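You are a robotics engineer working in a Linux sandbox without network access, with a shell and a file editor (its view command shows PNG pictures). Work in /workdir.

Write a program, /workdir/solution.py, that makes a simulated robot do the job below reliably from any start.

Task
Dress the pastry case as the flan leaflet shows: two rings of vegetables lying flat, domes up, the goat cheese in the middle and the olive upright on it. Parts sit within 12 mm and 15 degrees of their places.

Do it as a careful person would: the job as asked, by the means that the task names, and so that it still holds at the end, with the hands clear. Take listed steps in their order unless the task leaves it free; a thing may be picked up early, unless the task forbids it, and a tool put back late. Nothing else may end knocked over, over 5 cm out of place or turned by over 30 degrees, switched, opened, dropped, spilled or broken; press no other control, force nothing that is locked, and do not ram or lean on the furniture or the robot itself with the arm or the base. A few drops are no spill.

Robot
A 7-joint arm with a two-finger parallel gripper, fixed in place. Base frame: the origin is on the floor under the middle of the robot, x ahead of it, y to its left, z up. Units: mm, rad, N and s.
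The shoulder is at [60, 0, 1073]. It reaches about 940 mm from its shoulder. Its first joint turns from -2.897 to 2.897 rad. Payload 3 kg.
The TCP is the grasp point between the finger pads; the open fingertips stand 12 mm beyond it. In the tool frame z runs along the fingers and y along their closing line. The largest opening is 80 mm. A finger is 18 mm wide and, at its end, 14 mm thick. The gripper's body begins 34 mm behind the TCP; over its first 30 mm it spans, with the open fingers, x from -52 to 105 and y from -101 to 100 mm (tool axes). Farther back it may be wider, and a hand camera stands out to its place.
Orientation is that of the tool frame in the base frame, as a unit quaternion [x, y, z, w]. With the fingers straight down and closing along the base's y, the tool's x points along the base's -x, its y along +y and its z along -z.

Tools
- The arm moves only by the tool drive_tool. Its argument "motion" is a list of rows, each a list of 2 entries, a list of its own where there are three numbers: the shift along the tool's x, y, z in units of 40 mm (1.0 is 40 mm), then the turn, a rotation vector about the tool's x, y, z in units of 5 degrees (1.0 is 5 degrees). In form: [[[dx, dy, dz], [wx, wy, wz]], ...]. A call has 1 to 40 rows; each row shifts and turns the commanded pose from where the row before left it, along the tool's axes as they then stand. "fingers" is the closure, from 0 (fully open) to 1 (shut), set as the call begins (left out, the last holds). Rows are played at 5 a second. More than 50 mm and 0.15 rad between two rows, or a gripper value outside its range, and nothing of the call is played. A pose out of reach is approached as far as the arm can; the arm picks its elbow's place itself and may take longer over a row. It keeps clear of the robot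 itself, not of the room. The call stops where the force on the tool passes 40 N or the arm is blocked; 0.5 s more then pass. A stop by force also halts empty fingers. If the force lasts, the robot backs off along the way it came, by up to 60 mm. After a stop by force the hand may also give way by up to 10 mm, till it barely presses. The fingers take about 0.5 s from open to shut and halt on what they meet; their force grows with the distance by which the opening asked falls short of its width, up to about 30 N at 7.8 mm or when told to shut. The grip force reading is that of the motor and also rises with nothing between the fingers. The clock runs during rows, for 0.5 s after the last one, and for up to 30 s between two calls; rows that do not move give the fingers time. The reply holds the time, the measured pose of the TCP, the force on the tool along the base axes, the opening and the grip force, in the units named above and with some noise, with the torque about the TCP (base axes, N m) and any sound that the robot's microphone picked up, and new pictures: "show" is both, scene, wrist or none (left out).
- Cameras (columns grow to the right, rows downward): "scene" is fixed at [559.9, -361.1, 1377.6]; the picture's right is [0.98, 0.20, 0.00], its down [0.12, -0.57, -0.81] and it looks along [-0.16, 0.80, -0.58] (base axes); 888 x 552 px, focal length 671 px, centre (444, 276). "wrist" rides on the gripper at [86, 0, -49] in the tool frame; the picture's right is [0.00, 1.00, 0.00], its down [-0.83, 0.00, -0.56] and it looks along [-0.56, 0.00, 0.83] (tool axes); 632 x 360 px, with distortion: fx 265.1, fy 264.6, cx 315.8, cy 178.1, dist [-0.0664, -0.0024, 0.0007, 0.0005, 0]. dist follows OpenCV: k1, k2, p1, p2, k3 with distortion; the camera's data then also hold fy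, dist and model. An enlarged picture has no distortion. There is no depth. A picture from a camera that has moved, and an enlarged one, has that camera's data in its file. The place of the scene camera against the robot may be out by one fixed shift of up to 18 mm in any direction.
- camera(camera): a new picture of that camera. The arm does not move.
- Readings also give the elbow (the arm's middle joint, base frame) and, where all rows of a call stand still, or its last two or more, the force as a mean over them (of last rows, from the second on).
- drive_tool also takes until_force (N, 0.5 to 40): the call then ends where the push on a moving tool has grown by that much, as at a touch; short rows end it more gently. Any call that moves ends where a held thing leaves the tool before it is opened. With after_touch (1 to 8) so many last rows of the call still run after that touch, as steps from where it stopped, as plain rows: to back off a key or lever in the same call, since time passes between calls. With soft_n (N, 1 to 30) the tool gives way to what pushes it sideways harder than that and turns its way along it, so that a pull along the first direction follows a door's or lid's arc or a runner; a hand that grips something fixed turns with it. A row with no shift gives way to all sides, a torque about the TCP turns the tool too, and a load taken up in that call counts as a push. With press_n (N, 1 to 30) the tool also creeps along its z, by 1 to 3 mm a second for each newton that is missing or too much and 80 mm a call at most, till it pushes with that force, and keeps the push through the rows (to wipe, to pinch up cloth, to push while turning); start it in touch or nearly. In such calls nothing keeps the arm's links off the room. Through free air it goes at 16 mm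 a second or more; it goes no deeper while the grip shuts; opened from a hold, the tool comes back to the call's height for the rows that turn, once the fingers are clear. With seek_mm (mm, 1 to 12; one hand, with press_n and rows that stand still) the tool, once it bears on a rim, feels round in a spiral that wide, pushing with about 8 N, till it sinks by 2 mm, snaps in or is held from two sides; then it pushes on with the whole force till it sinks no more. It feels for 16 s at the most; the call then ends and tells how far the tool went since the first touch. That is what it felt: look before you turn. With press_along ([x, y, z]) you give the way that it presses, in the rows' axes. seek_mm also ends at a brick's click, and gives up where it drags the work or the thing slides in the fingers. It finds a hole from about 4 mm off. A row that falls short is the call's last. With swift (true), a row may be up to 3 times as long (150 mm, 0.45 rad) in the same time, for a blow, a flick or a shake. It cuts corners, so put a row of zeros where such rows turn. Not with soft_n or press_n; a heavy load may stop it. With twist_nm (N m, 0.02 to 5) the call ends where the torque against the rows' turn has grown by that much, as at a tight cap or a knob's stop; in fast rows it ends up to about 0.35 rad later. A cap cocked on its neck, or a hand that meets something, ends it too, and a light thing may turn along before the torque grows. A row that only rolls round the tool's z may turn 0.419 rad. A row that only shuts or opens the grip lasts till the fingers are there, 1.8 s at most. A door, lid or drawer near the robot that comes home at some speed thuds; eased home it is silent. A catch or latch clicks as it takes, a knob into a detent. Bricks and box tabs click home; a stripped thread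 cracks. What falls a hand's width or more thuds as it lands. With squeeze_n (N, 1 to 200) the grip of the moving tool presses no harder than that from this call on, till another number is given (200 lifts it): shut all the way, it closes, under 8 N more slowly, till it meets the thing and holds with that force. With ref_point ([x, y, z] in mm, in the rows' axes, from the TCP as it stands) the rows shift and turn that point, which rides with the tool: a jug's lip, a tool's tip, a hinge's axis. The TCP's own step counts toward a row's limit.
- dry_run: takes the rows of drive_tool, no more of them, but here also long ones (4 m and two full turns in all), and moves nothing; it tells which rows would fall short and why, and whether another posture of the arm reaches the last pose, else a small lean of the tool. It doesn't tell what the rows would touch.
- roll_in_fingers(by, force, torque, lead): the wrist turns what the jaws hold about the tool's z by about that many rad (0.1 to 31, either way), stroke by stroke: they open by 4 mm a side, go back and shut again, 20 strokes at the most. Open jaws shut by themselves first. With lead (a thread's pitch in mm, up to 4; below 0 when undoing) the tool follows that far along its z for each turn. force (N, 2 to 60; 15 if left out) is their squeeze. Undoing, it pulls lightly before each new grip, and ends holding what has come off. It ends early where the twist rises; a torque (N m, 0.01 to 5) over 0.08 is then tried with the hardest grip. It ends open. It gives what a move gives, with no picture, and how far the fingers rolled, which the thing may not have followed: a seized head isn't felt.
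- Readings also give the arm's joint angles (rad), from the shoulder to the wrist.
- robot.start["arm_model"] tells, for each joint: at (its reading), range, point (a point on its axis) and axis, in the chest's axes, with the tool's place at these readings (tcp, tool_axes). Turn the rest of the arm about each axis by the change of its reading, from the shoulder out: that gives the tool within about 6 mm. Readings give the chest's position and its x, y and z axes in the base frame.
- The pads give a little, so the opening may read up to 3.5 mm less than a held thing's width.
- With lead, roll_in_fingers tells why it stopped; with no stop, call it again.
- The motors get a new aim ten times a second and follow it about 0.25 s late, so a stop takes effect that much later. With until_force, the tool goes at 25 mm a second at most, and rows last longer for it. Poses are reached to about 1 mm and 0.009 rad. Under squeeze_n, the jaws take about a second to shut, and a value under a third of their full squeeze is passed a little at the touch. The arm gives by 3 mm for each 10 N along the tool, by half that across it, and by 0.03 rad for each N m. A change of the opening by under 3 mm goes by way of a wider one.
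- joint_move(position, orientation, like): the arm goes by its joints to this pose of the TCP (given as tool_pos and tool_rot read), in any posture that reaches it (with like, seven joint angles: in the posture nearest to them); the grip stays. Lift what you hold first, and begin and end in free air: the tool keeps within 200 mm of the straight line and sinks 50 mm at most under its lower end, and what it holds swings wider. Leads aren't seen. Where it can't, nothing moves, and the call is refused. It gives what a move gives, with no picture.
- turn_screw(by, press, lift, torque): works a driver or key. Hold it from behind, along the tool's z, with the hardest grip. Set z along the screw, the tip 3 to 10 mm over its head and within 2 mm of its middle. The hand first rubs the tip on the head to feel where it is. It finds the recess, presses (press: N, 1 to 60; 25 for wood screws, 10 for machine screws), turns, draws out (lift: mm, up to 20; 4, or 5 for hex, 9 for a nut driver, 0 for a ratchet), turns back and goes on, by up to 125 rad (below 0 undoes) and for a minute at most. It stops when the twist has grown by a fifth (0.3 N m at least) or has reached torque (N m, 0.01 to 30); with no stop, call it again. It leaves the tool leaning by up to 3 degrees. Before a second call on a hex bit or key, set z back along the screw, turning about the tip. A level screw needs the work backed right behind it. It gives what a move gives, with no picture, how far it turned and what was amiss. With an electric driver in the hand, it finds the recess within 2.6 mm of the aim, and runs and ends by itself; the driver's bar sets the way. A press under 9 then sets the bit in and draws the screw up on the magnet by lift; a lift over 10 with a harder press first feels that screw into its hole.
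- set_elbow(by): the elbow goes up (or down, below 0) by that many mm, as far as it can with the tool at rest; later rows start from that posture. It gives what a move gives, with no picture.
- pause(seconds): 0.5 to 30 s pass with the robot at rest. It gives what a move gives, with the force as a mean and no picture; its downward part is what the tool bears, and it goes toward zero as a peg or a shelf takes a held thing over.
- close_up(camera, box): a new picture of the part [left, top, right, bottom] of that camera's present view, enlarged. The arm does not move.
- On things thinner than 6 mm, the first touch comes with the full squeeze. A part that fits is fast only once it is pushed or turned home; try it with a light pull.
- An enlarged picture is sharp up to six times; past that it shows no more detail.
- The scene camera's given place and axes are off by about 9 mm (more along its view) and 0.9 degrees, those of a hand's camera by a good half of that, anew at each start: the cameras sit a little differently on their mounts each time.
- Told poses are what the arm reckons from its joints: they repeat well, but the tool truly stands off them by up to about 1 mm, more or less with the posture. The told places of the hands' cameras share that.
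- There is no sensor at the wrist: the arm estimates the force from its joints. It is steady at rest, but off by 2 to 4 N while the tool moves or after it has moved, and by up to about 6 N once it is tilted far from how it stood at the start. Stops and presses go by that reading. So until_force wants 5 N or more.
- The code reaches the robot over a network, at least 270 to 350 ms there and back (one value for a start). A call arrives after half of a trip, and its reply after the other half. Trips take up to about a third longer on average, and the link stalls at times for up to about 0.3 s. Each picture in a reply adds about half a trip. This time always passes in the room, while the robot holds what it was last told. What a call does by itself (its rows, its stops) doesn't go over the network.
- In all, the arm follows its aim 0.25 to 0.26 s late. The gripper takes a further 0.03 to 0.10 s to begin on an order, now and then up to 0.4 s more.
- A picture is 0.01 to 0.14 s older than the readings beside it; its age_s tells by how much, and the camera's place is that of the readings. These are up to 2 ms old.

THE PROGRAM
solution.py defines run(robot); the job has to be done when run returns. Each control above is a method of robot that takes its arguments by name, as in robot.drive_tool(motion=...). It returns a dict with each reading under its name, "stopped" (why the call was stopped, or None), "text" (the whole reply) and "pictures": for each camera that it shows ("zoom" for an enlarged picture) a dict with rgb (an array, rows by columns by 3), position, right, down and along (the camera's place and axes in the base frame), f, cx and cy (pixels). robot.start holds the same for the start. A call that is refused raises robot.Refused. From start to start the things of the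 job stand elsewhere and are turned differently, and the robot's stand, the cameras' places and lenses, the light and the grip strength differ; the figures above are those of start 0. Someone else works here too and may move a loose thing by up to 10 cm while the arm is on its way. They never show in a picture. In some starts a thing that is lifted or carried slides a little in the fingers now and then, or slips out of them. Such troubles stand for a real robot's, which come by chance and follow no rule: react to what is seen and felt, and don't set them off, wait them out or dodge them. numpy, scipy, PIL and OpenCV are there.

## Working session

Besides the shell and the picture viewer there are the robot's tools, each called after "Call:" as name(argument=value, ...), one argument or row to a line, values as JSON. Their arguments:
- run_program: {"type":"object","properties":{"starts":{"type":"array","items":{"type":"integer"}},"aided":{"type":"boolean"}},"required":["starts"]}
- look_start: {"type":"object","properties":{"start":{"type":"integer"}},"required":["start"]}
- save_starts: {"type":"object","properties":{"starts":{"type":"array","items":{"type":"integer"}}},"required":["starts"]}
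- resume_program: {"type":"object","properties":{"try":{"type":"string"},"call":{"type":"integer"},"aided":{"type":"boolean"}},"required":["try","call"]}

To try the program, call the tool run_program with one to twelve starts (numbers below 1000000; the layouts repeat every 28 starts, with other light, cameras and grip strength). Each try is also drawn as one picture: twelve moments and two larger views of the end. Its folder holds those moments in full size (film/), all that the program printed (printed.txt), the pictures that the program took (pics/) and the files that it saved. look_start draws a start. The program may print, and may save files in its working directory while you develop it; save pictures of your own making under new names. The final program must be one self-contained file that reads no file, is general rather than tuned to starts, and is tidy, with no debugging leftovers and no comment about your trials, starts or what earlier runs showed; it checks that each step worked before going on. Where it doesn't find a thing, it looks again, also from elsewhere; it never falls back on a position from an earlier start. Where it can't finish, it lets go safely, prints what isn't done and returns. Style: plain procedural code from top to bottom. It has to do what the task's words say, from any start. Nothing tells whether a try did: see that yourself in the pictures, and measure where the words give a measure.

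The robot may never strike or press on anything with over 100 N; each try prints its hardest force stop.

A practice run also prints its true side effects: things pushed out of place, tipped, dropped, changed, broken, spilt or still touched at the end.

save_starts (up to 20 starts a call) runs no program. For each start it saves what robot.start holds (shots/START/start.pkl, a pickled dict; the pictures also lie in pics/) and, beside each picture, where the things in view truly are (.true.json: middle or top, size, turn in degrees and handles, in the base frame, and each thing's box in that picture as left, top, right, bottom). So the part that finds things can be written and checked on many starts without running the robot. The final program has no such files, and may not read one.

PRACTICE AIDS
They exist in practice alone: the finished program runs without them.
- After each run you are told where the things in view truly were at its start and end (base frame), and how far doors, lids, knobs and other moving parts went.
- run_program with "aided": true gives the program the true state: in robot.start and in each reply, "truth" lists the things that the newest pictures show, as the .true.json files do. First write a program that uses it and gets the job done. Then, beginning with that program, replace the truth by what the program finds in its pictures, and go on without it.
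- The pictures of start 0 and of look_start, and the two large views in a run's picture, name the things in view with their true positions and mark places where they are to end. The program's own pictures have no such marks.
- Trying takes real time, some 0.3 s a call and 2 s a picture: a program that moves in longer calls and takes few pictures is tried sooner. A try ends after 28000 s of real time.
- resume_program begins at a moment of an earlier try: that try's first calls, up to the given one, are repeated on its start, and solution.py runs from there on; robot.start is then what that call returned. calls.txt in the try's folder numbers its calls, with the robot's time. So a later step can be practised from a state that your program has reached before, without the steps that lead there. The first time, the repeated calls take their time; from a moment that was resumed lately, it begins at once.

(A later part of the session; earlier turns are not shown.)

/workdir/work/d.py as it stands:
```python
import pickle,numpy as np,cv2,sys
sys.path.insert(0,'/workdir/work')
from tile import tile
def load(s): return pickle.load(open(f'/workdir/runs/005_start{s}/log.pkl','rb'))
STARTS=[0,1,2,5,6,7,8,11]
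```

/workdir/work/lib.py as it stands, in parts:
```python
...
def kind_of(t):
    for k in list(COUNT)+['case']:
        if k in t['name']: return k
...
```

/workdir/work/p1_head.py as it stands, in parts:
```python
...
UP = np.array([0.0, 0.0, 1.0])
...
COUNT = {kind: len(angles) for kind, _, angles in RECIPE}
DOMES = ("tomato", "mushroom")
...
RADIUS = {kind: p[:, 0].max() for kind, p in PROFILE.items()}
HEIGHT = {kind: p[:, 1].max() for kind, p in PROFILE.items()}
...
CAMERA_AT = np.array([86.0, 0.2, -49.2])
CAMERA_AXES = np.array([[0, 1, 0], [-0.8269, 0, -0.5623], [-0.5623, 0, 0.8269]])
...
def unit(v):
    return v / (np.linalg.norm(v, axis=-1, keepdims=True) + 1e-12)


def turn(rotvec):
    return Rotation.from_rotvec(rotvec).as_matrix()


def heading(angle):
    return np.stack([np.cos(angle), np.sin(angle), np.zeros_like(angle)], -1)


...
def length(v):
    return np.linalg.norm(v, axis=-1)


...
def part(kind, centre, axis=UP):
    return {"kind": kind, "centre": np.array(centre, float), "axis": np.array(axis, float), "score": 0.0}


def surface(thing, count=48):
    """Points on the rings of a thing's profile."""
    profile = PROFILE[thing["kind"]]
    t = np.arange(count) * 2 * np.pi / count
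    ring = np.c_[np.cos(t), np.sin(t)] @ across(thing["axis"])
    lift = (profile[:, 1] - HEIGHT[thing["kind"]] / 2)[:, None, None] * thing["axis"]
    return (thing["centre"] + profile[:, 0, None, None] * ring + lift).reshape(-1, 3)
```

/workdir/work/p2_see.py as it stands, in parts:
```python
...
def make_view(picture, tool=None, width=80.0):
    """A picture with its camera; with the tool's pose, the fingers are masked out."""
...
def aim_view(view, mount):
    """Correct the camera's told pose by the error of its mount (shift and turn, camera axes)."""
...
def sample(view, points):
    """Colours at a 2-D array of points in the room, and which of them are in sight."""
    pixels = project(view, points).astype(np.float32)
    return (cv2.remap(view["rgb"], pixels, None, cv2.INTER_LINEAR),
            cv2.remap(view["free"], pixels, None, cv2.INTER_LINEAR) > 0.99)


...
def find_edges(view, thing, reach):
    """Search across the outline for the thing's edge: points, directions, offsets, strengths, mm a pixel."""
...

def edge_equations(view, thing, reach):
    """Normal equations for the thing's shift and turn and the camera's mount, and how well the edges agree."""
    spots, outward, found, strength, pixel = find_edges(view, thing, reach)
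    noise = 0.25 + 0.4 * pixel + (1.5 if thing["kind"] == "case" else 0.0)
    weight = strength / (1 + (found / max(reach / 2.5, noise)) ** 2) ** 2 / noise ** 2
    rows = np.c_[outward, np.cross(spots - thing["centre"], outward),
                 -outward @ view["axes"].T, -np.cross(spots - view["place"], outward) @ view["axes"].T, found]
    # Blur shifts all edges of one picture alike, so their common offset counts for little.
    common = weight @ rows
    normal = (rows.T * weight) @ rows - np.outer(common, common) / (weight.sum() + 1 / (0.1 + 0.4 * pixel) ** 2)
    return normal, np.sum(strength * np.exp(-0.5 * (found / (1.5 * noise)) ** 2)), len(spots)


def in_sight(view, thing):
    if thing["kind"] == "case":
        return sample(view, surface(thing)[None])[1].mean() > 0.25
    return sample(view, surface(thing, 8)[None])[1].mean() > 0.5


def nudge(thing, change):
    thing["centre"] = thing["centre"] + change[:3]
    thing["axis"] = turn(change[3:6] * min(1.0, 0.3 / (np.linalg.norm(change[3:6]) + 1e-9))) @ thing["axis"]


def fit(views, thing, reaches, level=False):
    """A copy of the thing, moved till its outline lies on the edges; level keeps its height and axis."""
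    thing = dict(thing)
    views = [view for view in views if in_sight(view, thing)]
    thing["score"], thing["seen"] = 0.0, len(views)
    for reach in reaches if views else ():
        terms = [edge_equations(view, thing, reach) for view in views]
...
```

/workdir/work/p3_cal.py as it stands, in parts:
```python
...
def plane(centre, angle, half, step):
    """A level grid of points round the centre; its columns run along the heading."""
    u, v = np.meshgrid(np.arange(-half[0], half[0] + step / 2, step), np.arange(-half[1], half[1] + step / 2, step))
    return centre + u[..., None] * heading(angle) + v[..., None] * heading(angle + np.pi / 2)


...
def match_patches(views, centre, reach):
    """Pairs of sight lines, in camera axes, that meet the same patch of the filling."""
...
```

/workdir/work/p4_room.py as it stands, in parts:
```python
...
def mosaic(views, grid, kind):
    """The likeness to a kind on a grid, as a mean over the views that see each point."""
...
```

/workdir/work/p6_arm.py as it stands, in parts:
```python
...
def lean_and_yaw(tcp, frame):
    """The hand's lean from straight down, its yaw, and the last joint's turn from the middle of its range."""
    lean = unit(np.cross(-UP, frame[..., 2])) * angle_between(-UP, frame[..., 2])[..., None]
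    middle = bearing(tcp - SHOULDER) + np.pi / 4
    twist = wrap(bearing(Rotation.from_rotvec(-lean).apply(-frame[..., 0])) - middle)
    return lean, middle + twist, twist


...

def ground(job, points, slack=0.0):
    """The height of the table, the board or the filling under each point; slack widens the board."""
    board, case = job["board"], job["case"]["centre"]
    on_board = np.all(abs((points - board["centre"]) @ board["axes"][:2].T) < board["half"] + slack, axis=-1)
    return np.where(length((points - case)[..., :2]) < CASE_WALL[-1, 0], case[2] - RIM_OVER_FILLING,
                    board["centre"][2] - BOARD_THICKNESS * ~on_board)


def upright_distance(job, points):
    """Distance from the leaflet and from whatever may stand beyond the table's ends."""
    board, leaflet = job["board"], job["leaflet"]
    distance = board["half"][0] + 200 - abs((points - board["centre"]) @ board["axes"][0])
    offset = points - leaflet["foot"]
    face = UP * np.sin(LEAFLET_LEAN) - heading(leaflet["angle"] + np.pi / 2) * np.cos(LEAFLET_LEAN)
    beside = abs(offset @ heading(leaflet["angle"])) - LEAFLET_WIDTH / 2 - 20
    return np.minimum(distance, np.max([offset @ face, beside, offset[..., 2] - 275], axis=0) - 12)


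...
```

Call:
run_program(
  starts=[0,3,4,6,8,9,10,12,13],
  aided=true,
)

```text
start 0: the program ran to its end; ended at 63 s after 37 calls; force stops 0; side effects: none; picture: runs/009_start0/film.png
truly, at the start (base frame, mm): pastry case middle [493.0, 499.0, 775.0], turned 41.0 degrees; tomato half middle [284.0, 442.0, 772.0], turned -63.0 degrees; courgette round middle [186.0, 458.0, 766.0], turned -97.0 degrees; aubergine round middle [597.0, 185.0, 770.0], turned 143.0 degrees; tomato half middle [223.0, 523.0, 772.0], turned -156.0 degrees; courgette round middle [275.0, 578.0, 770.0], turned -98.0 degrees; aubergine round middle [667.0, 119.0, 770.0], turned -12.0 degrees; tomato half middle [340.0, 599.0, 772.0], turned -47.0 degrees; courgette round middle [264.0, 685.0, 770.0], turned -22.0 degrees; aubergine round middle [320.0, 373.0, 770.0], turned -134.0 degrees; tomato half middle [438.0, 719.0, 760.0], turned 112.0 degrees; courgette round middle [313.0, 727.0, 770.0], turned 136.0 degrees; aubergine round middle [744.0, 417.0, 758.0], turned 140.0 degrees; onion round middle [363.0, 307.0, 770.0], turned -99.0 degrees; onion round middle [678.0, 240.0, 770.0], turned 54.0 degrees; mushroom cap middle [154.0, 684.0, 771.0], turned 40.0 degrees
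truly, at the end (base frame, mm): pastry case middle [493.0, 499.0, 775.0], turned 41.0 degrees; tomato half middle [284.0, 442.0, 772.0], turned -63.0 degrees; courgette round middle [186.0, 458.0, 766.0], turned -97.0 degrees; aubergine round middle [597.0, 185.0, 770.0], turned 143.0 degrees; tomato half middle [223.0, 523.0, 772.0], turned -156.0 degrees; courgette round middle [275.0, 578.0, 770.0], turned -98.0 degrees; aubergine round middle [667.0, 119.0, 770.0], turned -12.0 degrees; tomato half middle [340.0, 599.0, 772.0], turned -47.0 degrees; courgette round middle [264.0, 685.0, 770.0], turned -22.0 degrees; aubergine round middle [320.0, 373.0, 770.0], turned -134.0 degrees; tomato half middle [438.0, 719.0, 760.0], turned 112.0 degrees; courgette round middle [313.0, 727.0, 770.0], turned 136.0 degrees; aubergine round middle [744.0, 417.0, 758.0], turned 140.0 degrees; onion round middle [363.0, 307.0, 770.0], turned -99.0 degrees; mushroom cap middle [103.0, 630.0, 771.0], turned -117.0 degrees; onion round middle [678.0, 240.0, 770.0], turned 54.0 degrees

start 3: the program ran to its end; ended at 62 s after 37 calls; force stops 0; side effects: none; picture: runs/009_start3/film.png
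truly, at the start (base frame, mm): pastry case middle [438.0, 382.0, 775.0], turned -45.0 degrees; tomato half middle [220.0, 448.0, 772.0], turned 141.0 degrees; courgette round middle [153.0, 503.0, 770.0], turned 93.0 degrees; aubergine round middle [540.0, 230.0, 770.0], turned 5.0 degrees; tomato half middle [273.0, 498.0, 772.0], turned 39.0 degrees; courgette round middle [214.0, 562.0, 770.0], turned -82.0 degrees; aubergine round middle [636.0, 327.0, 770.0], turned 52.0 degrees; tomato half middle [436.0, 630.0, 769.0], turned -86.0 degrees; courgette round middle [264.0, 615.0, 770.0], turned -22.0 degrees; aubergine round middle [747.0, 65.0, 766.0], turned -76.0 degrees; tomato half middle [529.0, 574.0, 760.0], turned -22.0 degrees; courgette round middle [175.0, 396.0, 766.0], turned 98.0 degrees; aubergine round middle [803.0, 216.0, 770.0], turned -173.0 degrees; onion round middle [672.0, 175.0, 770.0], turned 114.0 degrees; mushroom cap middle [103.0, 559.0, 771.0], turned -117.0 degrees; onion round middle [523.0, 156.0, 770.0], turned 46.0 degrees
truly, at the end (base frame, mm): pastry case middle [438.0, 382.0, 775.0], turned -45.0 degrees; tomato half middle [220.0, 448.0, 772.0], turned 141.0 degrees; courgette round middle [153.0, 503.0, 770.0], turned 93.0 degrees; aubergine round middle [540.0, 230.0, 770.0], turned 5.0 degrees; tomato half middle [273.0, 498.0, 772.0], turned 39.0 degrees; courgette round middle [214.0, 562.0, 770.0], turned -82.0 degrees; aubergine round middle [636.0, 327.0, 770.0], turned 52.0 degrees; tomato half middle [436.0, 630.0, 769.0], turned -86.0 degrees; courgette round middle [264.0, 615.0, 770.0], turned -22.0 degrees; aubergine round middle [747.0, 65.0, 766.0], turned -76.0 degrees; tomato half middle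 [529.0, 574.0, 760.0], turned -22.0 degrees; courgette round middle [175.0, 396.0, 766.0], turned 98.0 degrees; aubergine round middle [803.0, 216.0, 770.0], turned -173.0 degrees; onion round middle [672.0, 175.0, 770.0], turned 114.0 degrees; mushroom cap middle [103.0, 559.0, 771.0], turned -117.0 degrees; onion round middle [523.0, 156.0, 770.0], turned 46.0 degrees

start 4: the program ran to its end; ended at 65 s after 37 calls; force stops 0; side effects: none; picture: runs/009_start4/film.png
truly, at the start (base frame, mm): pastry case middle [509.0, 382.0, 775.0], turned -45.0 degrees; tomato half middle [264.0, 409.0, 772.0], turned 40.0 degrees; courgette round middle [224.0, 503.0, 770.0], turned 93.0 degrees; aubergine round middle [849.0, 118.0, 770.0], turned -14.0 degrees; tomato half middle [324.0, 484.0, 772.0], turned 140.0 degrees; courgette round middle [513.0, 642.0, 758.0], turned -38.0 degrees; aubergine round middle [790.0, 158.0, 770.0], turned -157.0 degrees; tomato half middle [406.0, 543.0, 772.0], turned -71.0 degrees; courgette round middle [335.0, 615.0, 770.0], turned -22.0 degrees; aubergine round middle [742.0, 90.0, 770.0], turned -87.0 degrees; tomato half middle [449.0, 605.0, 772.0], turned -38.0 degrees; courgette round middle [384.0, 656.0, 770.0], turned 136.0 degrees; aubergine round middle [779.0, 277.0, 770.0], turned 57.0 degrees; onion round middle [481.0, 163.0, 766.0], turned -38.0 degrees; mushroom cap middle [174.0, 559.0, 771.0], turned -117.0 degrees; onion round middle [639.0, 199.0, 770.0], turned -122.0 degrees
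truly, at the end (base frame, mm): pastry case middle [509.0, 382.0, 775.0], turned -45.0 degrees; tomato half middle [264.0, 409.0, 772.0], turned 40.0 degrees; courgette round middle [224.0, 503.0, 770.0], turned 93.0 degrees; aubergine round middle [849.0, 118.0, 770.0], turned -14.0 degrees; tomato half middle [324.0, 484.0, 772.0], turned 140.0 degrees; courgette round middle [513.0, 642.0, 758.0], turned -38.0 degrees; aubergine round middle [790.0, 158.0, 770.0], turned -157.0 degrees; tomato half middle [406.0, 543.0, 772.0], turned -71.0 degrees; courgette round middle [335.0, 615.0, 770.0], turned -22.0 degrees; aubergine round middle [742.0, 90.0, 770.0], turned -87.0 degrees; tomato half middle [449.0, 605.0, 772.0], turned -38.0 degrees; courgette round middle [384.0, 656.0, 770.0], turned 136.0 degrees; aubergine round middle [779.0, 277.0, 770.0], turned 57.0 degrees; onion round middle [481.0, 163.0, 766.0], turned -38.0 degrees; mushroom cap middle [174.0, 559.0, 771.0], turned -117.0 degrees; onion round middle [639.0, 199.0, 770.0], turned -122.0 degrees

start 6: the program ran to its end; ended at 63 s after 37 calls; force stops 0; side effects: none; picture: runs/009_start6/film.png
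truly, at the start (base frame, mm): pastry case middle [509.0, 453.0, 775.0], turned -45.0 degrees; tomato half middle [232.0, 483.0, 769.0], turned -129.0 degrees; courgette round middle [224.0, 574.0, 770.0], turned 93.0 degrees; aubergine round middle [617.0, 280.0, 770.0], turned -114.0 degrees; tomato half middle [355.0, 552.0, 772.0], turned 163.0 degrees; courgette round middle [511.0, 732.0, 758.0], turned 118.0 degrees; aubergine round middle [433.0, 277.0, 766.0], turned -160.0 degrees; tomato half middle [410.0, 618.0, 772.0], turned -165.0 degrees; courgette round middle [335.0, 685.0, 770.0], turned -22.0 degrees; aubergine round middle [738.0, 496.0, 758.0], turned 2.0 degrees; tomato half middle [449.0, 676.0, 772.0], turned -38.0 degrees; courgette round middle [384.0, 727.0, 770.0], turned 136.0 degrees; aubergine round middle [669.0, 551.0, 765.0], turned 125.0 degrees; onion round middle [816.0, 398.0, 765.0], turned 134.0 degrees; mushroom cap middle [174.0, 630.0, 771.0], turned -117.0 degrees; onion round middle [734.0, 81.0, 770.0], turned -48.0 degrees
truly, at the end (base frame, mm): pastry case middle [509.0, 453.0, 775.0], turned -45.0 degrees; tomato half middle [232.0, 483.0, 769.0], turned -129.0 degrees; courgette round middle [224.0, 574.0, 770.0], turned 93.0 degrees; aubergine round middle [617.0, 280.0, 770.0], turned -114.0 degrees; tomato half middle [355.0, 552.0, 772.0], turned 163.0 degrees; courgette round middle [511.0, 732.0, 758.0], turned 118.0 degrees; aubergine round middle [433.0, 277.0, 766.0], turned -160.0 degrees; tomato half middle [410.0, 618.0, 772.0], turned -165.0 degrees; courgette round middle [335.0, 685.0, 770.0], turned -22.0 degrees; aubergine round middle [738.0, 496.0, 758.0], turned 2.0 degrees; tomato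 half middle [449.0, 676.0, 772.0], turned -38.0 degrees; courgette round middle [384.0, 727.0, 770.0], turned 136.0 degrees; aubergine round middle [669.0, 551.0, 765.0], turned 125.0 degrees; onion round middle [816.0, 398.0, 765.0], turned 134.0 degrees; mushroom cap middle [174.0, 630.0, 771.0], turned -117.0 degrees; onion round middle [734.0, 81.0, 770.0], turned -48.0 degrees

start 8: the program ran to its end; ended at 67 s after 37 calls; force stops 0; side effects: none; picture: runs/009_start8/film.png
truly, at the start (base frame, mm): pastry case middle [291.0, 532.0, 775.0], turned -45.0 degrees; tomato half middle [16.0, 553.0, 768.0], turned 147.0 degrees; courgette round middle [5.0, 651.0, 770.0], turned 93.0 degrees; aubergine round middle [469.0, 160.0, 770.0], turned 27.0 degrees; tomato half middle [63.0, 511.0, 769.0], turned 135.0 degrees; courgette round middle [109.0, 646.0, 770.0], turned -116.0 degrees; aubergine round middle [577.0, 508.0, 764.0], turned -165.0 degrees; tomato half middle [235.0, 770.0, 772.0], turned -33.0 degrees; courgette round middle [116.0, 764.0, 770.0], turned -22.0 degrees; aubergine round middle [401.0, 221.0, 770.0], turned 40.0 degrees; tomato half middle [440.0, 645.0, 760.0], turned 27.0 degrees; courgette round middle [164.0, 805.0, 770.0], turned 136.0 degrees; aubergine round middle [669.0, 417.0, 758.0], turned -42.0 degrees; onion round middle [545.0, 365.0, 770.0], turned -99.0 degrees; mushroom cap middle [-130.0, 698.0, 765.0], turned -115.0 degrees; onion round middle [381.0, 368.0, 770.0], turned 133.0 degrees
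truly, at the end (base frame, mm): pastry case middle [291.0, 532.0, 775.0], turned -45.0 degrees; tomato half middle [16.0, 553.0, 768.0], turned 147.0 degrees; courgette round middle [5.0, 651.0, 770.0], turned 93.0 degrees; aubergine round middle [469.0, 160.0, 770.0], turned 27.0 degrees; tomato half middle [63.0, 511.0, 769.0], turned 135.0 degrees; courgette round middle [109.0, 646.0, 770.0], turned -116.0 degrees; aubergine round middle [577.0, 508.0, 764.0], turned -165.0 degrees; tomato half middle [235.0, 770.0, 772.0], turned -33.0 degrees; courgette round middle [116.0, 764.0, 770.0], turned -22.0 degrees; aubergine round middle [401.0, 221.0, 770.0], turned 40.0 degrees; courgette round middle [164.0, 805.0, 770.0], turned 136.0 degrees; aubergine round middle [669.0, 417.0, 758.0], turned -42.0 degrees; onion round middle [545.0, 365.0, 770.0], turned -99.0 degrees; mushroom cap middle [-130.0, 698.0, 765.0], turned -115.0 degrees; onion round middle [381.0, 368.0, 770.0], turned 133.0 degrees; mushroom cap middle [177.0, 713.0, 771.0], turned -127.0 degrees

start 9: the program ran to its end; ended at 63 s after 37 calls; force stops 0; side effects: none; picture: runs/009_start9/film.png
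truly, at the start (base frame, mm): pastry case middle [368.0, 382.0, 775.0], turned -45.0 degrees; tomato half middle [139.0, 424.0, 772.0], turned 33.0 degrees; courgette round middle [82.0, 503.0, 770.0], turned 93.0 degrees; aubergine round middle [532.0, 170.0, 770.0], turned -122.0 degrees; tomato half middle [213.0, 490.0, 772.0], turned 102.0 degrees; courgette round middle [143.0, 562.0, 770.0], turned -82.0 degrees; aubergine round middle [605.0, 212.0, 770.0], turned -101.0 degrees; tomato half middle [278.0, 547.0, 772.0], turned -77.0 degrees; courgette round middle [194.0, 615.0, 770.0], turned -22.0 degrees; aubergine round middle [599.0, 67.0, 770.0], turned -61.0 degrees; tomato half middle [308.0, 605.0, 772.0], turned -38.0 degrees; courgette round middle [344.0, 654.0, 766.0], turned -142.0 degrees; aubergine round middle [523.0, 485.0, 765.0], turned -61.0 degrees; onion round middle [677.0, 260.0, 770.0], turned 119.0 degrees; mushroom cap middle [32.0, 559.0, 771.0], turned -117.0 degrees; onion round middle [647.0, 151.0, 770.0], turned 146.0 degrees
truly, at the end (base frame, mm): pastry case middle [368.0, 382.0, 775.0], turned -45.0 degrees; tomato half middle [139.0, 424.0, 772.0], turned 33.0 degrees; courgette round middle [82.0, 503.0, 770.0], turned 93.0 degrees; aubergine round middle [532.0, 170.0, 770.0], turned -122.0 degrees; tomato half middle [213.0, 490.0, 772.0], turned 102.0 degrees; courgette round middle [143.0, 562.0, 770.0], turned -82.0 degrees; aubergine round middle [605.0, 212.0, 770.0], turned -101.0 degrees; tomato half middle [278.0, 547.0, 772.0], turned -77.0 degrees; courgette round middle [194.0, 615.0, 770.0], turned -22.0 degrees; aubergine round middle [599.0, 67.0, 770.0], turned -61.0 degrees; tomato half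 middle [308.0, 605.0, 772.0], turned -38.0 degrees; courgette round middle [344.0, 654.0, 766.0], turned -142.0 degrees; aubergine round middle [523.0, 485.0, 765.0], turned -61.0 degrees; onion round middle [677.0, 260.0, 770.0], turned 119.0 degrees; mushroom cap middle [32.0, 559.0, 771.0], turned -117.0 degrees; onion round middle [647.0, 151.0, 770.0], turned 146.0 degrees

start 10: the program ran to its end; ended at 61 s after 37 calls; force stops 0; side effects: none; picture: runs/009_start10/film.png
truly, at the start (base frame, mm): pastry case middle [438.0, 453.0, 775.0], turned -45.0 degrees; tomato half middle [194.0, 491.0, 772.0], turned -2.0 degrees; courgette round middle [153.0, 574.0, 770.0], turned 93.0 degrees; aubergine round middle [769.0, 183.0, 770.0], turned 88.0 degrees; tomato half middle [267.0, 540.0, 772.0], turned -62.0 degrees; courgette round middle [214.0, 632.0, 770.0], turned -82.0 degrees; aubergine round middle [730.0, 264.0, 770.0], turned 169.0 degrees; tomato half middle [301.0, 610.0, 772.0], turned 44.0 degrees; courgette round middle [264.0, 685.0, 770.0], turned -22.0 degrees; aubergine round middle [544.0, 284.0, 770.0], turned -141.0 degrees; tomato half middle [503.0, 670.0, 760.0], turned 106.0 degrees; courgette round middle [414.0, 734.0, 765.0], turned -8.0 degrees; aubergine round middle [701.0, 375.0, 770.0], turned -83.0 degrees; onion round middle [540.0, 98.0, 765.0], turned 165.0 degrees; mushroom cap middle [103.0, 630.0, 771.0], turned -117.0 degrees; onion round middle [640.0, 76.0, 770.0], turned -79.0 degrees
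truly, at the end (base frame, mm): pastry case middle [438.0, 453.0, 775.0], turned -45.0 degrees; tomato half middle [194.0, 491.0, 772.0], turned -2.0 degrees; courgette round middle [153.0, 574.0, 770.0], turned 93.0 degrees; aubergine round middle [769.0, 183.0, 770.0], turned 88.0 degrees; tomato half middle [267.0, 540.0, 772.0], turned -62.0 degrees; courgette round middle [214.0, 632.0, 770.0], turned -82.0 degrees; aubergine round middle [730.0, 264.0, 770.0], turned 169.0 degrees; tomato half middle [301.0, 610.0, 772.0], turned 44.0 degrees; courgette round middle [264.0, 685.0, 770.0], turned -22.0 degrees; aubergine round middle [544.0, 284.0, 770.0], turned -141.0 degrees; tomato half middle [503.0, 670.0, 760.0], turned 106.0 degrees; courgette round middle [414.0, 734.0, 765.0], turned -8.0 degrees; aubergine round middle [701.0, 375.0, 770.0], turned -83.0 degrees; onion round middle [540.0, 98.0, 765.0], turned 165.0 degrees; mushroom cap middle [103.0, 630.0, 771.0], turned -117.0 degrees; onion round middle [640.0, 76.0, 770.0], turned -79.0 degrees

start 12: the program ran to its end; ended at 69 s after 40 calls; force stops 0; side effects: none; picture: runs/009_start12/film.png
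truly, at the start (base frame, mm): pastry case middle [368.0, 453.0, 775.0], turned -45.0 degrees; tomato half middle [128.0, 442.0, 768.0], turned -150.0 degrees; courgette round middle [82.0, 574.0, 770.0], turned 93.0 degrees; aubergine round middle [600.0, 218.0, 770.0], turned 116.0 degrees; tomato half middle [216.0, 590.0, 772.0], turned 66.0 degrees; courgette round middle [143.0, 632.0, 770.0], turned -82.0 degrees; aubergine round middle [615.0, 472.0, 758.0], turned -149.0 degrees; tomato half middle [317.0, 653.0, 772.0], turned 49.0 degrees; courgette round middle [194.0, 685.0, 770.0], turned -22.0 degrees; aubergine round middle [369.0, 200.0, 766.0], turned -136.0 degrees; tomato half middle [544.0, 557.0, 760.0], turned 63.0 degrees; courgette round middle [368.0, 728.0, 758.0], turned -86.0 degrees; aubergine round middle [679.0, 257.0, 770.0], turned 52.0 degrees; onion round middle [541.0, 374.0, 770.0], turned -93.0 degrees; mushroom cap middle [32.0, 630.0, 771.0], turned -117.0 degrees; onion round middle [549.0, 135.0, 770.0], turned 134.0 degrees
truly, at the end (base frame, mm): pastry case middle [368.0, 453.0, 775.0], turned -45.0 degrees; tomato half middle [128.0, 442.0, 768.0], turned -150.0 degrees; courgette round middle [82.0, 574.0, 770.0], turned 93.0 degrees; aubergine round middle [600.0, 218.0, 770.0], turned 116.0 degrees; tomato half middle [216.0, 590.0, 772.0], turned 66.0 degrees; courgette round middle [143.0, 632.0, 770.0], turned -82.0 degrees; aubergine round middle [615.0, 472.0, 758.0], turned -149.0 degrees; tomato half middle [317.0, 653.0, 772.0], turned 49.0 degrees; courgette round middle [194.0, 685.0, 770.0], turned -22.0 degrees; aubergine round middle [369.0, 200.0, 766.0], turned -136.0 degrees; tomato half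 middle [544.0, 557.0, 760.0], turned 63.0 degrees; courgette round middle [368.0, 728.0, 758.0], turned -86.0 degrees; aubergine round middle [679.0, 257.0, 770.0], turned 52.0 degrees; onion round middle [541.0, 374.0, 770.0], turned -93.0 degrees; mushroom cap middle [32.0, 630.0, 771.0], turned -117.0 degrees; onion round middle [549.0, 135.0, 770.0], turned 134.0 degrees

start 13: the program ran to its end; ended at 65 s after 37 calls; force stops 0; side effects: none; picture: runs/009_start13/film.png
truly, at the start (base frame, mm): pastry case middle [438.0, 453.0, 775.0], turned -45.0 degrees; tomato half middle [185.0, 479.0, 772.0], turned 52.0 degrees; courgette round middle [153.0, 574.0, 770.0], turned 93.0 degrees; aubergine round middle [747.0, 194.0, 770.0], turned -120.0 degrees; tomato half middle [230.0, 540.0, 772.0], turned 51.0 degrees; courgette round middle [377.0, 685.0, 770.0], turned 107.0 degrees; aubergine round middle [723.0, 441.0, 758.0], turned -139.0 degrees; tomato half middle [317.0, 618.0, 772.0], turned 155.0 degrees; courgette round middle [264.0, 685.0, 770.0], turned -22.0 degrees; aubergine round middle [630.0, 313.0, 770.0], turned 40.0 degrees; tomato half middle [508.0, 653.0, 760.0], turned -7.0 degrees; courgette round middle [313.0, 727.0, 770.0], turned 136.0 degrees; aubergine round middle [812.0, 311.0, 770.0], turned 143.0 degrees; onion round middle [624.0, 100.0, 770.0], turned 15.0 degrees; mushroom cap middle [103.0, 630.0, 771.0], turned -117.0 degrees; onion round middle [460.0, 183.0, 766.0], turned 49.0 degrees
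truly, at the end (base frame, mm): pastry case middle [438.0, 453.0, 775.0], turned -45.0 degrees; tomato half middle [185.0, 479.0, 772.0], turned 52.0 degrees; courgette round middle [153.0, 574.0, 770.0], turned 93.0 degrees; aubergine round middle [747.0, 194.0, 770.0], turned -120.0 degrees; tomato half middle [230.0, 540.0, 772.0], turned 51.0 degrees; courgette round middle [377.0, 685.0, 770.0], turned 107.0 degrees; aubergine round middle [723.0, 441.0, 758.0], turned -139.0 degrees; tomato half middle [317.0, 618.0, 772.0], turned 155.0 degrees; courgette round middle [264.0, 685.0, 770.0], turned -22.0 degrees; aubergine round middle [630.0, 313.0, 770.0], turned 40.0 degrees; tomato half middle [508.0, 653.0, 760.0], turned -7.0 degrees; courgette round middle [313.0, 727.0, 770.0], turned 136.0 degrees; aubergine round middle [812.0, 311.0, 770.0], turned 143.0 degrees; onion round middle [624.0, 100.0, 770.0], turned 15.0 degrees; mushroom cap middle [103.0, 630.0, 771.0], turned -117.0 degrees; onion round middle [460.0, 183.0, 766.0], turned 49.0 degrees
```

```bash
cd /workdir/work; python - <<'E'
s=open('p2_see.py').read()
a=s.index('def edge_equations')
s=s[:a]+'''def edge_equations(view, thing, reach):
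    """Normal equations for the thing's shift and turn, and how many of its outline's points lie on edges."""
    spots, outward, found, strength, pixel = find_edges(view, thing, reach)
    noise = 0.3 + 0.4 * pixel + (1.5 if thing["kind"] == "case" else 0.0)
    weight = strength / (1 + (found / max(reach / 2.5, noise)) ** 2) ** 2 / noise ** 2
    rows = np.c_[outward, np.cross(spots - thing["centre"], outward), found]
    # Blur shifts all edges of one picture alike, so their common offset counts for little.
    common = weight @ rows
    normal = (rows.T * weight) @ rows - np.outer(common, common) / (weight.sum() + 1 / (0.1 + 0.4 * pixel) ** 2)
    return normal, np.sum(strength * np.exp(-0.5 * (found / (1.5 * noise)) ** 2)), len(spots)


def in_sight(view, thing):
    return sample(view, surface(thing, 12)[None])[1].mean() > (0.2 if thing["kind"] == "case" else 0.6)


def fit(views, thing, reaches, level=False):
    """A copy of the thing, moved till its outline lies on the edges; level keeps its height and axis."""
    thing = dict(thing, score=0.0)
    views = sorted((view for view in views if in_sight(view, thing)),
                   key=lambda view: length(view["place"] - thing["centre"]))[:6]
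    for reach in reaches if views else ():
        normal, agreeing, count = map(sum, zip(*(edge_equations(view, thing, reach) for view in views)))
        damping = [0.02, 0.02, 1e12, 1e15, 1e15, 1e15] if level else [0.02, 0.02, 0.3] + [30 * reach] * 3
        change = np.linalg.solve(normal[:6, :6] + np.diag(damping), normal[:6, 6])
        thing["centre"] = thing["centre"] + change[:3]
        thing["axis"] = turn(np.clip(change[3:], -0.25, 0.25)) @ thing["axis"]
        thing["score"] = agreeing / max(count, 24)
    return thing
'''
open('p2_see.py','w').write(s)
s=open('p6_arm.py').read()
a=s.index('def ground'); b=s.index('def upright_distance')
g=s[a:b]; s=s[:a]+s[b:]
open('p6_arm.py','w').write(s)
open('p4_room.py','a').write('\n\n'+g.rstrip()+'\n')
E
cat > p5_parts.py <<'E'


# ---------------------------------------------------------------- finding the parts

def tilt(thing):
    """The angle by which a part is off lying flat or standing upright."""
    return np.arccos(np.clip(thing["axis"][2] if thing["kind"] in DOMES else abs(thing["axis"][2]), -1, 1))


def flat_at(kind, spot, height):
    return part(kind, np.append(spot[:2], height + HEIGHT[kind] / 2))


def supports(job, kind, spot):
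    """The heights of the level surfaces on which a part near this spot may stand."""
    heights = set(ground(job, spot + 10 * heading(np.arange(8) * np.pi / 4)).tolist())
    if kind == "olive":
        heights.update(thing["centre"][2] + HEIGHT["cheese"] / 2 for thing in job["things"]
                       if thing["kind"] == "cheese" and length((thing["centre"] - spot)[:2]) < 25)
    return sorted(heights)


def resting_poses(job, kind, spot):
    """Likely poses of a part near this spot: flat, leaning on an edge of the board, or rolled over."""
    board, heights = job["board"], supports(job, kind, spot)
    poses = [flat_at(kind, spot, height) for height in heights]
    offset = (spot - board["centre"]) @ board["axes"][:2].T
    for i in np.flatnonzero((abs(abs(offset) - board["half"] - 10) < 25) & (kind != "olive")):
        outward = board["axes"][i] * np.sign(offset[i])
        poses.append(part(kind, np.append(spot[:2], board["centre"][2] + HEIGHT[kind] / 2 - 4), unit(UP + outward / 2)))
    if kind == "olive":
        poses += [part(kind, np.append(spot[:2], height + RADIUS[kind]), heading(board["angle"] + angle))
                  for height in heights for angle in np.arange(4) * np.pi / 4]
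    return poses


def settle(job, views, thing):
    """Set a fitted part exactly flat on its surface where that agrees with the pictures about as well."""
    flat = max((fit(views, flat_at(thing["kind"], thing["centre"], height), [4, 2.5, 2, 2], level=True)
                for height in supports(job, thing["kind"], thing["centre"])), key=lambda found: found["score"])
    near = tilt(thing) < (0.25 if thing["kind"] in DOMES + ("olive",) else 0.15)
    return flat if flat["score"] > thing["score"] - (0.08 if near else -0.0) else thing


def locate(job, views, kind, spot, reach=12):
    """The best fit of a part of this kind near the spot."""
    rough = [fit(views, start, [reach, 8, 5, 3], level=True) for start in resting_poses(job, kind, spot)]
    rough.sort(key=lambda found: -found["score"])
    if rough[0]["score"] < 0.1:
        return rough[0]
    return settle(job, views, max((fit(views, start, [5, 4, 3, 2.5, 2, 2]) for start in rough[:3]),
                                  key=lambda found: found["score"]))


def candidates(job, views, kind, centre, half):
    """Spots where the colours suggest a part of this kind, the likeliest first."""
    grid = plane(centre, job["board"]["angle"], half, 2.0)
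    grid[..., 2] = ground(job, grid) + 10
    colour = mosaic(views, grid, kind)
    response = (cv2.GaussianBlur(colour, (0, 0), RADIUS[kind] / 3) - cv2.GaussianBlur(colour, (0, 0), RADIUS[kind]))
    peaks = (response == ndimage.maximum_filter(response, 11)) & (response > 0.04)
    return grid[peaks][np.argsort(-response[peaks])][:2 * COUNT[kind] + 4]


def overlap(a, b):
    return length(a["centre"] - b["centre"]) < 0.8 * (RADIUS[a["kind"]] + RADIUS[b["kind"]]) and not (
        {a["kind"], b["kind"]} == {"olive", "cheese"} and abs(a["centre"][2] - b["centre"][2]) > 14)


def detect(job, views, centre, half):
    found = [locate(job, views, kind, spot) for kind in COUNT for spot in candidates(job, views, kind, centre, half)]
    return sorted(found, key=lambda thing: -thing["score"])
E
cat >> lib.py <<'E'
def stage1(s,run='009'):
    D=pickle.load(open(f'/workdir/runs/{run}_start{s}/log.pkl','rb')); job=D['job']; vs=[]; T={}
    for tag,p,w,tr in D['log']:
        if tag=='find': continue
        fr=Rotation.from_matrix(np.array([p['right'],p['down'],p['along']]).T@CAMERA_AXES).as_matrix()
        v=make_view(p,(p['position']-fr@CAMERA_AT,fr),w); aim_view(v,job['mount']); v['tag']=tag; vs.append(v)
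        for t in tr or []: T[tuple(t['centre'])]=t
    return job,vs,list(T.values())
S1=[0,3,4,6,8,9,10,12,13]
E
cat > e9.py <<'E'
from lib import *
import time
for s in map(int,sys.argv[1:]):
    job,vs,T=stage1(s); B=job['board']; t0=time.time()
    F=detect(job,vs,B['centre']+25*B['axes'][1],B['half']+[90,85])
    K=[]
    for t in F:
        if not any(overlap(t,k) for k in K): K.append(t)
    print('start',s,'case',job['case']['centre']-[t for t in T if kind_of(t)=='case'][0]['centre'],B['half']*2,round(np.degrees(B['angle']),2),round(job['leaflet']['score'],2),'t',round(time.time()-t0))
    for kind in COUNT:
        L=[]
        for t in [t for t in K if t['kind']==kind and t['score']>.15]:
            m=min([x for x in T if kind_of(x)==kind],key=lambda x:length(t['centre']-x['centre']),default=None)
            e=length((t['centre']-m['centre'])[:2]) if m else 99
            L.append('%.2f(%s %d%s)'%(t['score'],'%.1f'%e if e<20 else '?',np.degrees(tilt(t)),'/%d'%m['tilt'] if e<20 and m['tilt'] else ''))
        print('  ',kind[:3],*L)
E
(python e9.py 0 3 4 6 8 > o1.txt &  python e9.py 9 10 12 13 > o2.txt; wait); cat o1.txt o2.txt
```

```text
start 0 case [ 0.68  0.76 14.55] [858. 282.] -45.4 0.93 t 10
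   tom 0.80(2.9 0) 0.75(2.0 0) 0.73(2.2 0) 0.69(2.2 0)
   cou 0.65(2.5 0) 0.63(2.2 0) 0.63(3.3 0) 0.52(2.7 2/30)
   aub 0.35(1.5 0) 0.28(0.6 0) 0.24(2.2 11)
   oni 0.65(1.4 2) 0.51(0.3 10/27) 0.51(2.1 8) 0.28(? 16)
   mus 0.79(3.1 0) 0.77(3.1 0) 0.75(? 0)
   che 0.69(? 32) 0.28(? 12)
   oli 0.47(? 0)
start 3 case [ 1.91 -1.35 13.4 ] [856.5 328.5] -45.63 0.92 t 9
   tom 0.72(2.7 0) 0.67(2.9 0) 0.61(3.6 0) 0.61(2.2 25/32)
   cou 0.51(1.7 22/26) 0.47(2.5 0) 0.40(3.9 10) 0.39(3.3 10)
   aub 0.35(3.6 29/24) 0.19(2.5 0)
   oni 0.57(3.4 0) 0.54(? 15) 0.49(4.3 0)
   mus 0.65(3.5 0) 0.63(? 0) 0.52(? 0) 0.28(? 0)
   che 0.45(? 0) 0.21(? 0) 0.17(? 19)
   oli 0.29(? 0) 0.18(? 89) 0.17(? 85) 0.17(? 88) 0.16(? 83)
start 4 case [-0.8  -0.06 12.9 ] [856.5 327. ] -44.82 0.73 t 11
   tom 0.89(1.2 0) 0.86(1.1 0) 0.83(1.0 0) 0.83(1.1 0)
   cou 0.63(1.4 0) 0.47(0.9 0) 0.46(1.6 0) 0.42(2.4 16)
   aub 0.37(0.5 10) 0.36(0.3 13) 0.32(1.2 9) 0.31(0.8 0)
   oni 0.74(1.6 0) 0.63(? 0) 0.62(1.0 25/32)
   mus 0.90(1.4 0) 0.90(? 0) 0.89(? 0) 0.15(? 0)
   che 0.69(? 0) 0.24(? 0) 0.23(? 15) 0.23(? 12) 0.22(? 14)
   oli 0.44(? 0) 0.21(? 82) 0.20(? 70) 0.19(? 83) 0.16(? 85)
start 6 case [-0.08 -0.26 12.6 ] [856.5 325.5] -45.09 0.94 t 11
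   tom 0.87(0.5 0) 0.85(0.7 27/28) 0.83(0.3 0) 0.83(0.6 0)
   cou 0.67(1.1 0) 0.67(1.2 0) 0.63(1.5 0) 0.50(0.8 0)
   aub 0.42(0.9 16/20) 0.33(0.4 19/24)
   oni 0.77(0.9 23/26) 0.71(0.8 0) 0.57(? 0)
   mus 0.54(1.4 0) 0.45(? 0) 0.41(? 0) 0.32(? 0)
   che 0.72(? 0) 0.30(? 15) 0.17(? 9)
   oli 0.64(? 21) 0.33(? 86) 0.19(? 88)
start 8 case [-0.07  0.2  12.8 ] [856.5 280.5] -44.41 0.92 t 10
   tom 0.86(1.0 23/24) 0.86(1.6 0) 0.80(0.6 24/27) 0.70(3.3 21)
   cou 0.75(0.7 0) 0.67(0.9 0) 0.61(1.2 0) 0.60(1.1 0)
   aub 0.49(1.2 10) 0.44(1.6 19/19) 0.43(1.9 14) 0.41(2.3 31)
   oni 0.54(2.3 0) 0.51(? 4) 0.49(1.8 0)
   mus 0.76(? 0) 0.74(0.8 21/26) 0.71(? 0) 0.16(? 0)
   che 0.71(? 0) 0.26(? 9) 0.23(? 20) 0.18(? 0)
   oli 0.47(? 0)
start 9 case [ 0.05 -0.89 12.82] [855. 327.] -44.75 0.94 t 11
   tom 0.86(1.1 0) 0.86(1.1 0) 0.83(1.3 0) 0.79(0.4 0)
   cou 0.65(0.6 8) 0.57(1.1 26/27) 0.54(1.0 10) 0.49(0.7 0)
   aub 0.39(0.5 17/20) 0.38(1.2 0)
   oni 0.73(0.8 0) 0.69(? 0) 0.59(0.5 0)
   mus 0.52(1.0 0) 0.37(? 0) 0.30(? 0) 0.27(? 0)
   che 0.67(? 0) 0.30(? 13) 0.21(? 12)
   oli 0.71(? 12) 0.41(? 86) 0.18(? 75) 0.16(? 86)
start 10 case [ 1.64 -0.97 14.07] [858. 327.] -45.2 0.92 t 9
   tom 0.83(1.3 0) 0.83(1.4 0) 0.81(1.8 0) 0.79(1.5 0)
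   cou 0.66(1.7 0) 0.65(2.6 0) 0.59(2.6 0) 0.54(2.5 14/22)
   aub 0.36(2.2 0) 0.35(1.0 11) 0.32(0.9 0)
   oni 0.71(1.7 0) 0.66(? 9) 0.63(1.6 22/26)
   mus 0.61(1.9 0) 0.53(? 0) 0.49(? 0)
   che 0.59(? 28) 0.22(? 0)
   oli 0.63(? 0) 0.38(? 85) 0.16(? 0)
start 12 case [ 1.28 -0.53 13.11] [856.5 328.5] -45.22 0.98 t 11
   tom 0.86(2.4 0) 0.79(2.7 0) 0.77(2.3 21/26) 0.76(1.9 0)
   cou 0.70(2.3 0) 0.68(3.2 0) 0.64(2.4 0) 0.53(2.7 0)
   aub 0.40(0.3 20/24) 0.33(0.7 11)
   oni 0.63(0.5 12) 0.55(0.5 0) 0.47(? 8)
   mus 0.62(2.8 0) 0.48(2.6 0) 0.32(? 0) 0.29(? 36) 0.18(? 29)
   che 0.71(? 0)
   oli 0.59(? 0) 0.28(? 86) 0.22(? 0) 0.20(? 0)
start 13 case [ 0.76 -1.13 12.87] [858.  328.5] -44.66 0.94 t 10
   tom 0.90(1.5 0) 0.88(0.3 0) 0.83(1.5 0) 0.73(0.5 0)
   cou 0.68(1.0 8) 0.65(0.6 0) 0.62(0.6 0) 0.61(0.3 0)
   aub 0.38(0.5 12) 0.33(0.8 0) 0.30(0.5 0)
   oni 0.67(? 0) 0.66(0.5 0) 0.58(1.4 30/32)
   mus 0.62(0.7 0) 0.57(? 0) 0.55(? 0)
   che 0.82(? 0) 0.28(? 16)
   oli 0.51(? 0) 0.44(? 89) 0.15(? 0)
```

```bash
cd /workdir/work; cat > e10.py <<'E'
from lib import *
import json
for s in (0,3,12,6,4):
    job,vs,T=stage1(s); print('start',s,'mount',job['mount'][:3],job['mount'][3:]*1000)
    D=pickle.load(open(f'/workdir/runs/009_start{s}/log.pkl','rb')); print([round(p['age_s'],2) for _,p,_,_ in D['log']], D['log'][5][1]['f'],D['log'][5][1]['dist'])
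    # truth based mount
    th=[flat_at(kind_of(t),np.array(t['centre']),t['foot_top_z'][0]) for t in T if kind_of(t) in('tomato','onion','courgette','mushroom') and t['tilt']==0]
    m=job['mount'].copy()
    for reach in (6,4,3,2,2):
        A=[];b=[];W=[];I=[]
        for k,v in enumerate(vs):
            aim_view(v,m)
            for t in th:
                if not in_sight(v,t): continue
                sp,o,f,st,px=find_edges(v,t,reach)
                w=st/(1+(f/max(reach/2.5,.3+.4*px))**2)**2/(.3+.4*px)**2
                if w.sum()<1e-3: continue
                J=np.c_[-o@v['axes'].T,-np.cross(sp-v['place'],o)@v['axes'].T,f]
                J=J-(w@J)/w.sum(); A.append(J*np.sqrt(w)[:,None]); I+= [k]*len(w)
        A=np.vstack(A); m=m+np.linalg.lstsq(A[:,:6],A[:,6],rcond=None)[0]
    print('   true ',m[:3],m[3:]*1000)
    for v in vs: aim_view(v,m)
    print('   per view err',[ tuple(np.round(np.median([fit([v],t,[3,2,2],level=True)['centre'][:2]-t['centre'][:2] for t in th if in_sight(v,t)] or [[0,0]],axis=0),1).tolist()) for v in vs])
    cal=[v for v in vs if v['tag']=='cal']; C=job['case']['centre'].copy(); C[2]=771
    i,a,j,b=match_patches(cal,C,4)
    def land(i,a):
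        w=np.einsum('ni,nij->nj',a,np.array([cal[k]['axes'] for k in i])); p=np.array([cal[k]['place'] for k in i]); return (p+w*((771-p[:,2])/w[:,2])[:,None])[:,:2]
    d=land(i,a)-land(j,b)
    print('   specks',[(int(p),int(q),int(((i==p)&(j==q)).sum()),*np.round(np.median(d[(i==p)&(j==q)],0),1).tolist()) for p,q in sorted(set(zip(i,j)))])
    print('   cal views',[(round(v['place'][2]-771),round(np.degrees(lean_and_yaw(*v['tool'])[1]))) for v in cal])
E
python e10.py
```

```text
start 0 mount [-1.    0.91 11.21] [-10.54   4.6    9.96]
[0.1, 0.09, 0.1, 0.1, 0.11, 0.08, 0.11, 0.11, 0.1, 0.1, 0.09, 0.09, 0.11, 0.09, 0.09, 0.11, 0.1, 0.1] 265.1 [-0.07 -0.    0.    0.    0.  ]
   true  [-0.16 -0.06 11.11] [-7.64  2.05  2.55]
   per view err [(-0.1, -0.1), (0.2, -0.2), (-0.0, 0.1), (-0.1, -0.2), (-0.6, 0.1), (0.0, 0.0), (0.0, 0.0), (0.7, -0.1), (1.2, 0.5), (1.0, 1.1), (-0.0, 0.8), (-0.6, 0.8), (-0.9, 0.1), (0.0, -0.1), (-0.0, 1.2), (-0.4, -0.2), (-0.4, 0.2), (-0.2, 1.0)]
   specks [(0, 1, 9, -0.3, -2.1), (0, 2, 8, 0.9, -1.6), (0, 3, 6, -0.9, -0.2), (0, 4, 8, -1.4, -0.8), (1, 2, 8, 1.1, 0.3), (1, 3, 4, -0.6, 2.0), (1, 4, 8, -1.1, 1.3), (2, 3, 5, -1.7, 1.5), (2, 4, 7, -2.2, 1.0), (3, 4, 5, -0.6, -0.6)]
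   cal views [(300, 45), (142, -20), (170, -14), (233, 68), (141, 137)]
start 3 mount [-4.11  0.96  0.39] [-2.06 -2.36  8.92]
[0.11, 0.11, 0.11, 0.11, 0.09, 0.08, 0.1, 0.08, 0.11, 0.1, 0.11, 0.1, 0.09, 0.1, 0.1, 0.09, 0.1, 0.09] 265.1 [-0.07 -0.    0.    0.    0.  ]
   true  [-3.66  1.13  0.63] [-1.27  2.17 -4.78]
   per view err [(-0.2, 0.2), (0.6, -0.1), (0.3, 0.5), (0.0, -0.2), (-0.3, 0.1), (0.0, 0.0), (0.3, 0.9), (-0.3, 0.0), (-0.2, -0.9), (0.7, -0.4), (-0.2, 0.2), (0.3, 0.0), (0.1, -0.2), (0.7, -0.0), (0.6, -0.0), (0.6, -0.0), (0.1, 0.4), (0.6, 0.6)]
   specks [(0, 1, 7, -1.1, -0.4), (0, 2, 8, -0.1, -0.1), (0, 3, 9, 0.6, -0.3), (0, 4, 8, 0.5, 0.7), (1, 2, 6, 0.9, 0.3), (1, 3, 6, 1.6, 0.3), (1, 4, 6, 1.5, 1.1), (2, 3, 7, 0.7, -0.1), (2, 4, 7, 0.6, 0.8), (3, 4, 6, -0.0, 1.1)]
   cal views [(298, 45), (140, -36), (169, 16), (230, 68), (140, 137)]
start 12 mount [ 0.59 -3.8   1.82] [-3.33  0.68 15.95]
[0.02, 0.02, 0.04, 0.03, 0.03, 0.03, 0.05, 0.05, 0.04, 0.04, 0.04, 0.04, 0.03, 0.05, 0.04, 0.03, 0.02, 0.03, 0.04, 0.03] 265.1 [-0.07 -0.    0.    0.    0.  ]
   true  [ 1.95 -4.79  0.86] [-3.11  0.52 10.76]
   per view err [(-0.3, 0.2), (0.2, 0.1), (0.0, -0.2), (0.2, -0.2), (-0.2, 0.2), (0.6, 1.6), (0.3, 0.8), (0.2, -0.4), (1.8, -0.8), (1.3, -0.0), (0.2, 0.7), (0.3, 0.3), (0.1, -0.6), (-0.1, -0.3), (0.6, 0.6), (-0.3, -0.0), (-0.2, 0.9), (0.0, 0.9)]
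   specks [(0, 1, 8, -0.8, -1.9), (0, 2, 8, -0.1, -0.9), (0, 3, 5, -0.1, 0.4), (0, 4, 8, -1.6, 1.4), (1, 2, 7, 0.8, 0.9), (1, 3, 6, 0.7, 2.4), (1, 4, 7, -0.9, 3.3), (2, 3, 7, -0.0, 1.5), (2, 4, 7, -1.5, 2.3), (3, 4, 4, -1.5, 0.7)]
   cal views [(304, 46), (144, -20), (175, 17), (234, 68), (144, 137)]
start 6 mount [-3.39  0.28 -0.58] [ 0.24 -0.42  5.74]
[0.03, 0.03, 0.02, 0.03, 0.02, 0.02, 0.03, 0.03, 0.04, 0.04, 0.04, 0.03, 0.04, 0.04, 0.02, 0.04, 0.04, 0.05] 265.1 [-0.07 -0.    0.    0.    0.  ]
   true  [-2.25  0.95 -0.98] [ 1.71 -4.97  6.21]
   per view err [(0.2, -0.2), (0.3, 0.2), (-0.0, 0.1), (0.2, -0.2), (-0.0, -0.4), (0.0, 0.0), (0.0, 0.0), (-0.3, -0.2), (0.5, -1.1), (-0.4, 0.2), (0.2, 0.5), (0.1, 0.5), (-0.0, -0.3), (-0.5, -0.2), (0.1, -0.5), (-0.6, 0.8), (-0.6, 1.2), (0.0, 0.4)]
   specks [(0, 1, 7, -0.2, -0.4), (0, 2, 9, -0.0, -0.4), (0, 3, 2, 0.4, -0.2), (0, 4, 8, 0.6, -0.0), (1, 2, 6, 0.1, -0.1), (1, 3, 1, 0.5, -0.0), (1, 4, 6, 0.7, 0.3), (2, 3, 2, 0.5, 0.4), (2, 4, 8, 0.7, 0.5), (3, 4, 1, 0.4, 0.3)]
   cal views [(300, 45), (141, -35), (170, 1), (231, 68), (140, 137)]
start 4 mount [-2.41 -1.28 -5.24] [-17.93   0.2    0.98]
[0.12, 0.11, 0.11, 0.09, 0.12, 0.11, 0.11, 0.11, 0.1, 0.1, 0.11, 0.1, 0.1, 0.12, 0.1, 0.1, 0.09, 0.12] 265.1 [-0.07 -0.    0.    0.    0.  ]
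   true  [-2.1   0.05 -5.61] [-15.57  -2.77   1.26]
   per view err [(-0.1, -0.0), (0.2, 0.1), (0.2, -0.1), (-0.0, -0.7), (-0.2, 0.0), (0.0, -0.7), (-0.1, 0.1), (-0.3, 0.4), (-1.8, 1.1), (-1.1, 0.5), (-0.2, -0.3), (-0.3, -0.5), (-0.2, 0.1), (0.0, 0.0), (0.0, 0.0), (-0.2, 1.1), (-0.1, -0.1), (-0.1, 0.1)]
   specks [(0, 1, 8, -0.3, 0.7), (0, 2, 7, -0.3, 0.2), (0, 3, 8, -0.3, -0.3), (0, 4, 8, 1.3, -0.8), (1, 2, 6, 0.0, -0.5), (1, 3, 5, 0.0, -1.1), (1, 4, 7, 1.5, -1.5), (2, 3, 6, -0.0, -0.5), (2, 4, 6, 1.5, -1.0), (3, 4, 7, 1.6, -0.4)]
   cal views [(283, 45), (123, -35), (155, 17), (213, 68), (124, 137)]
```

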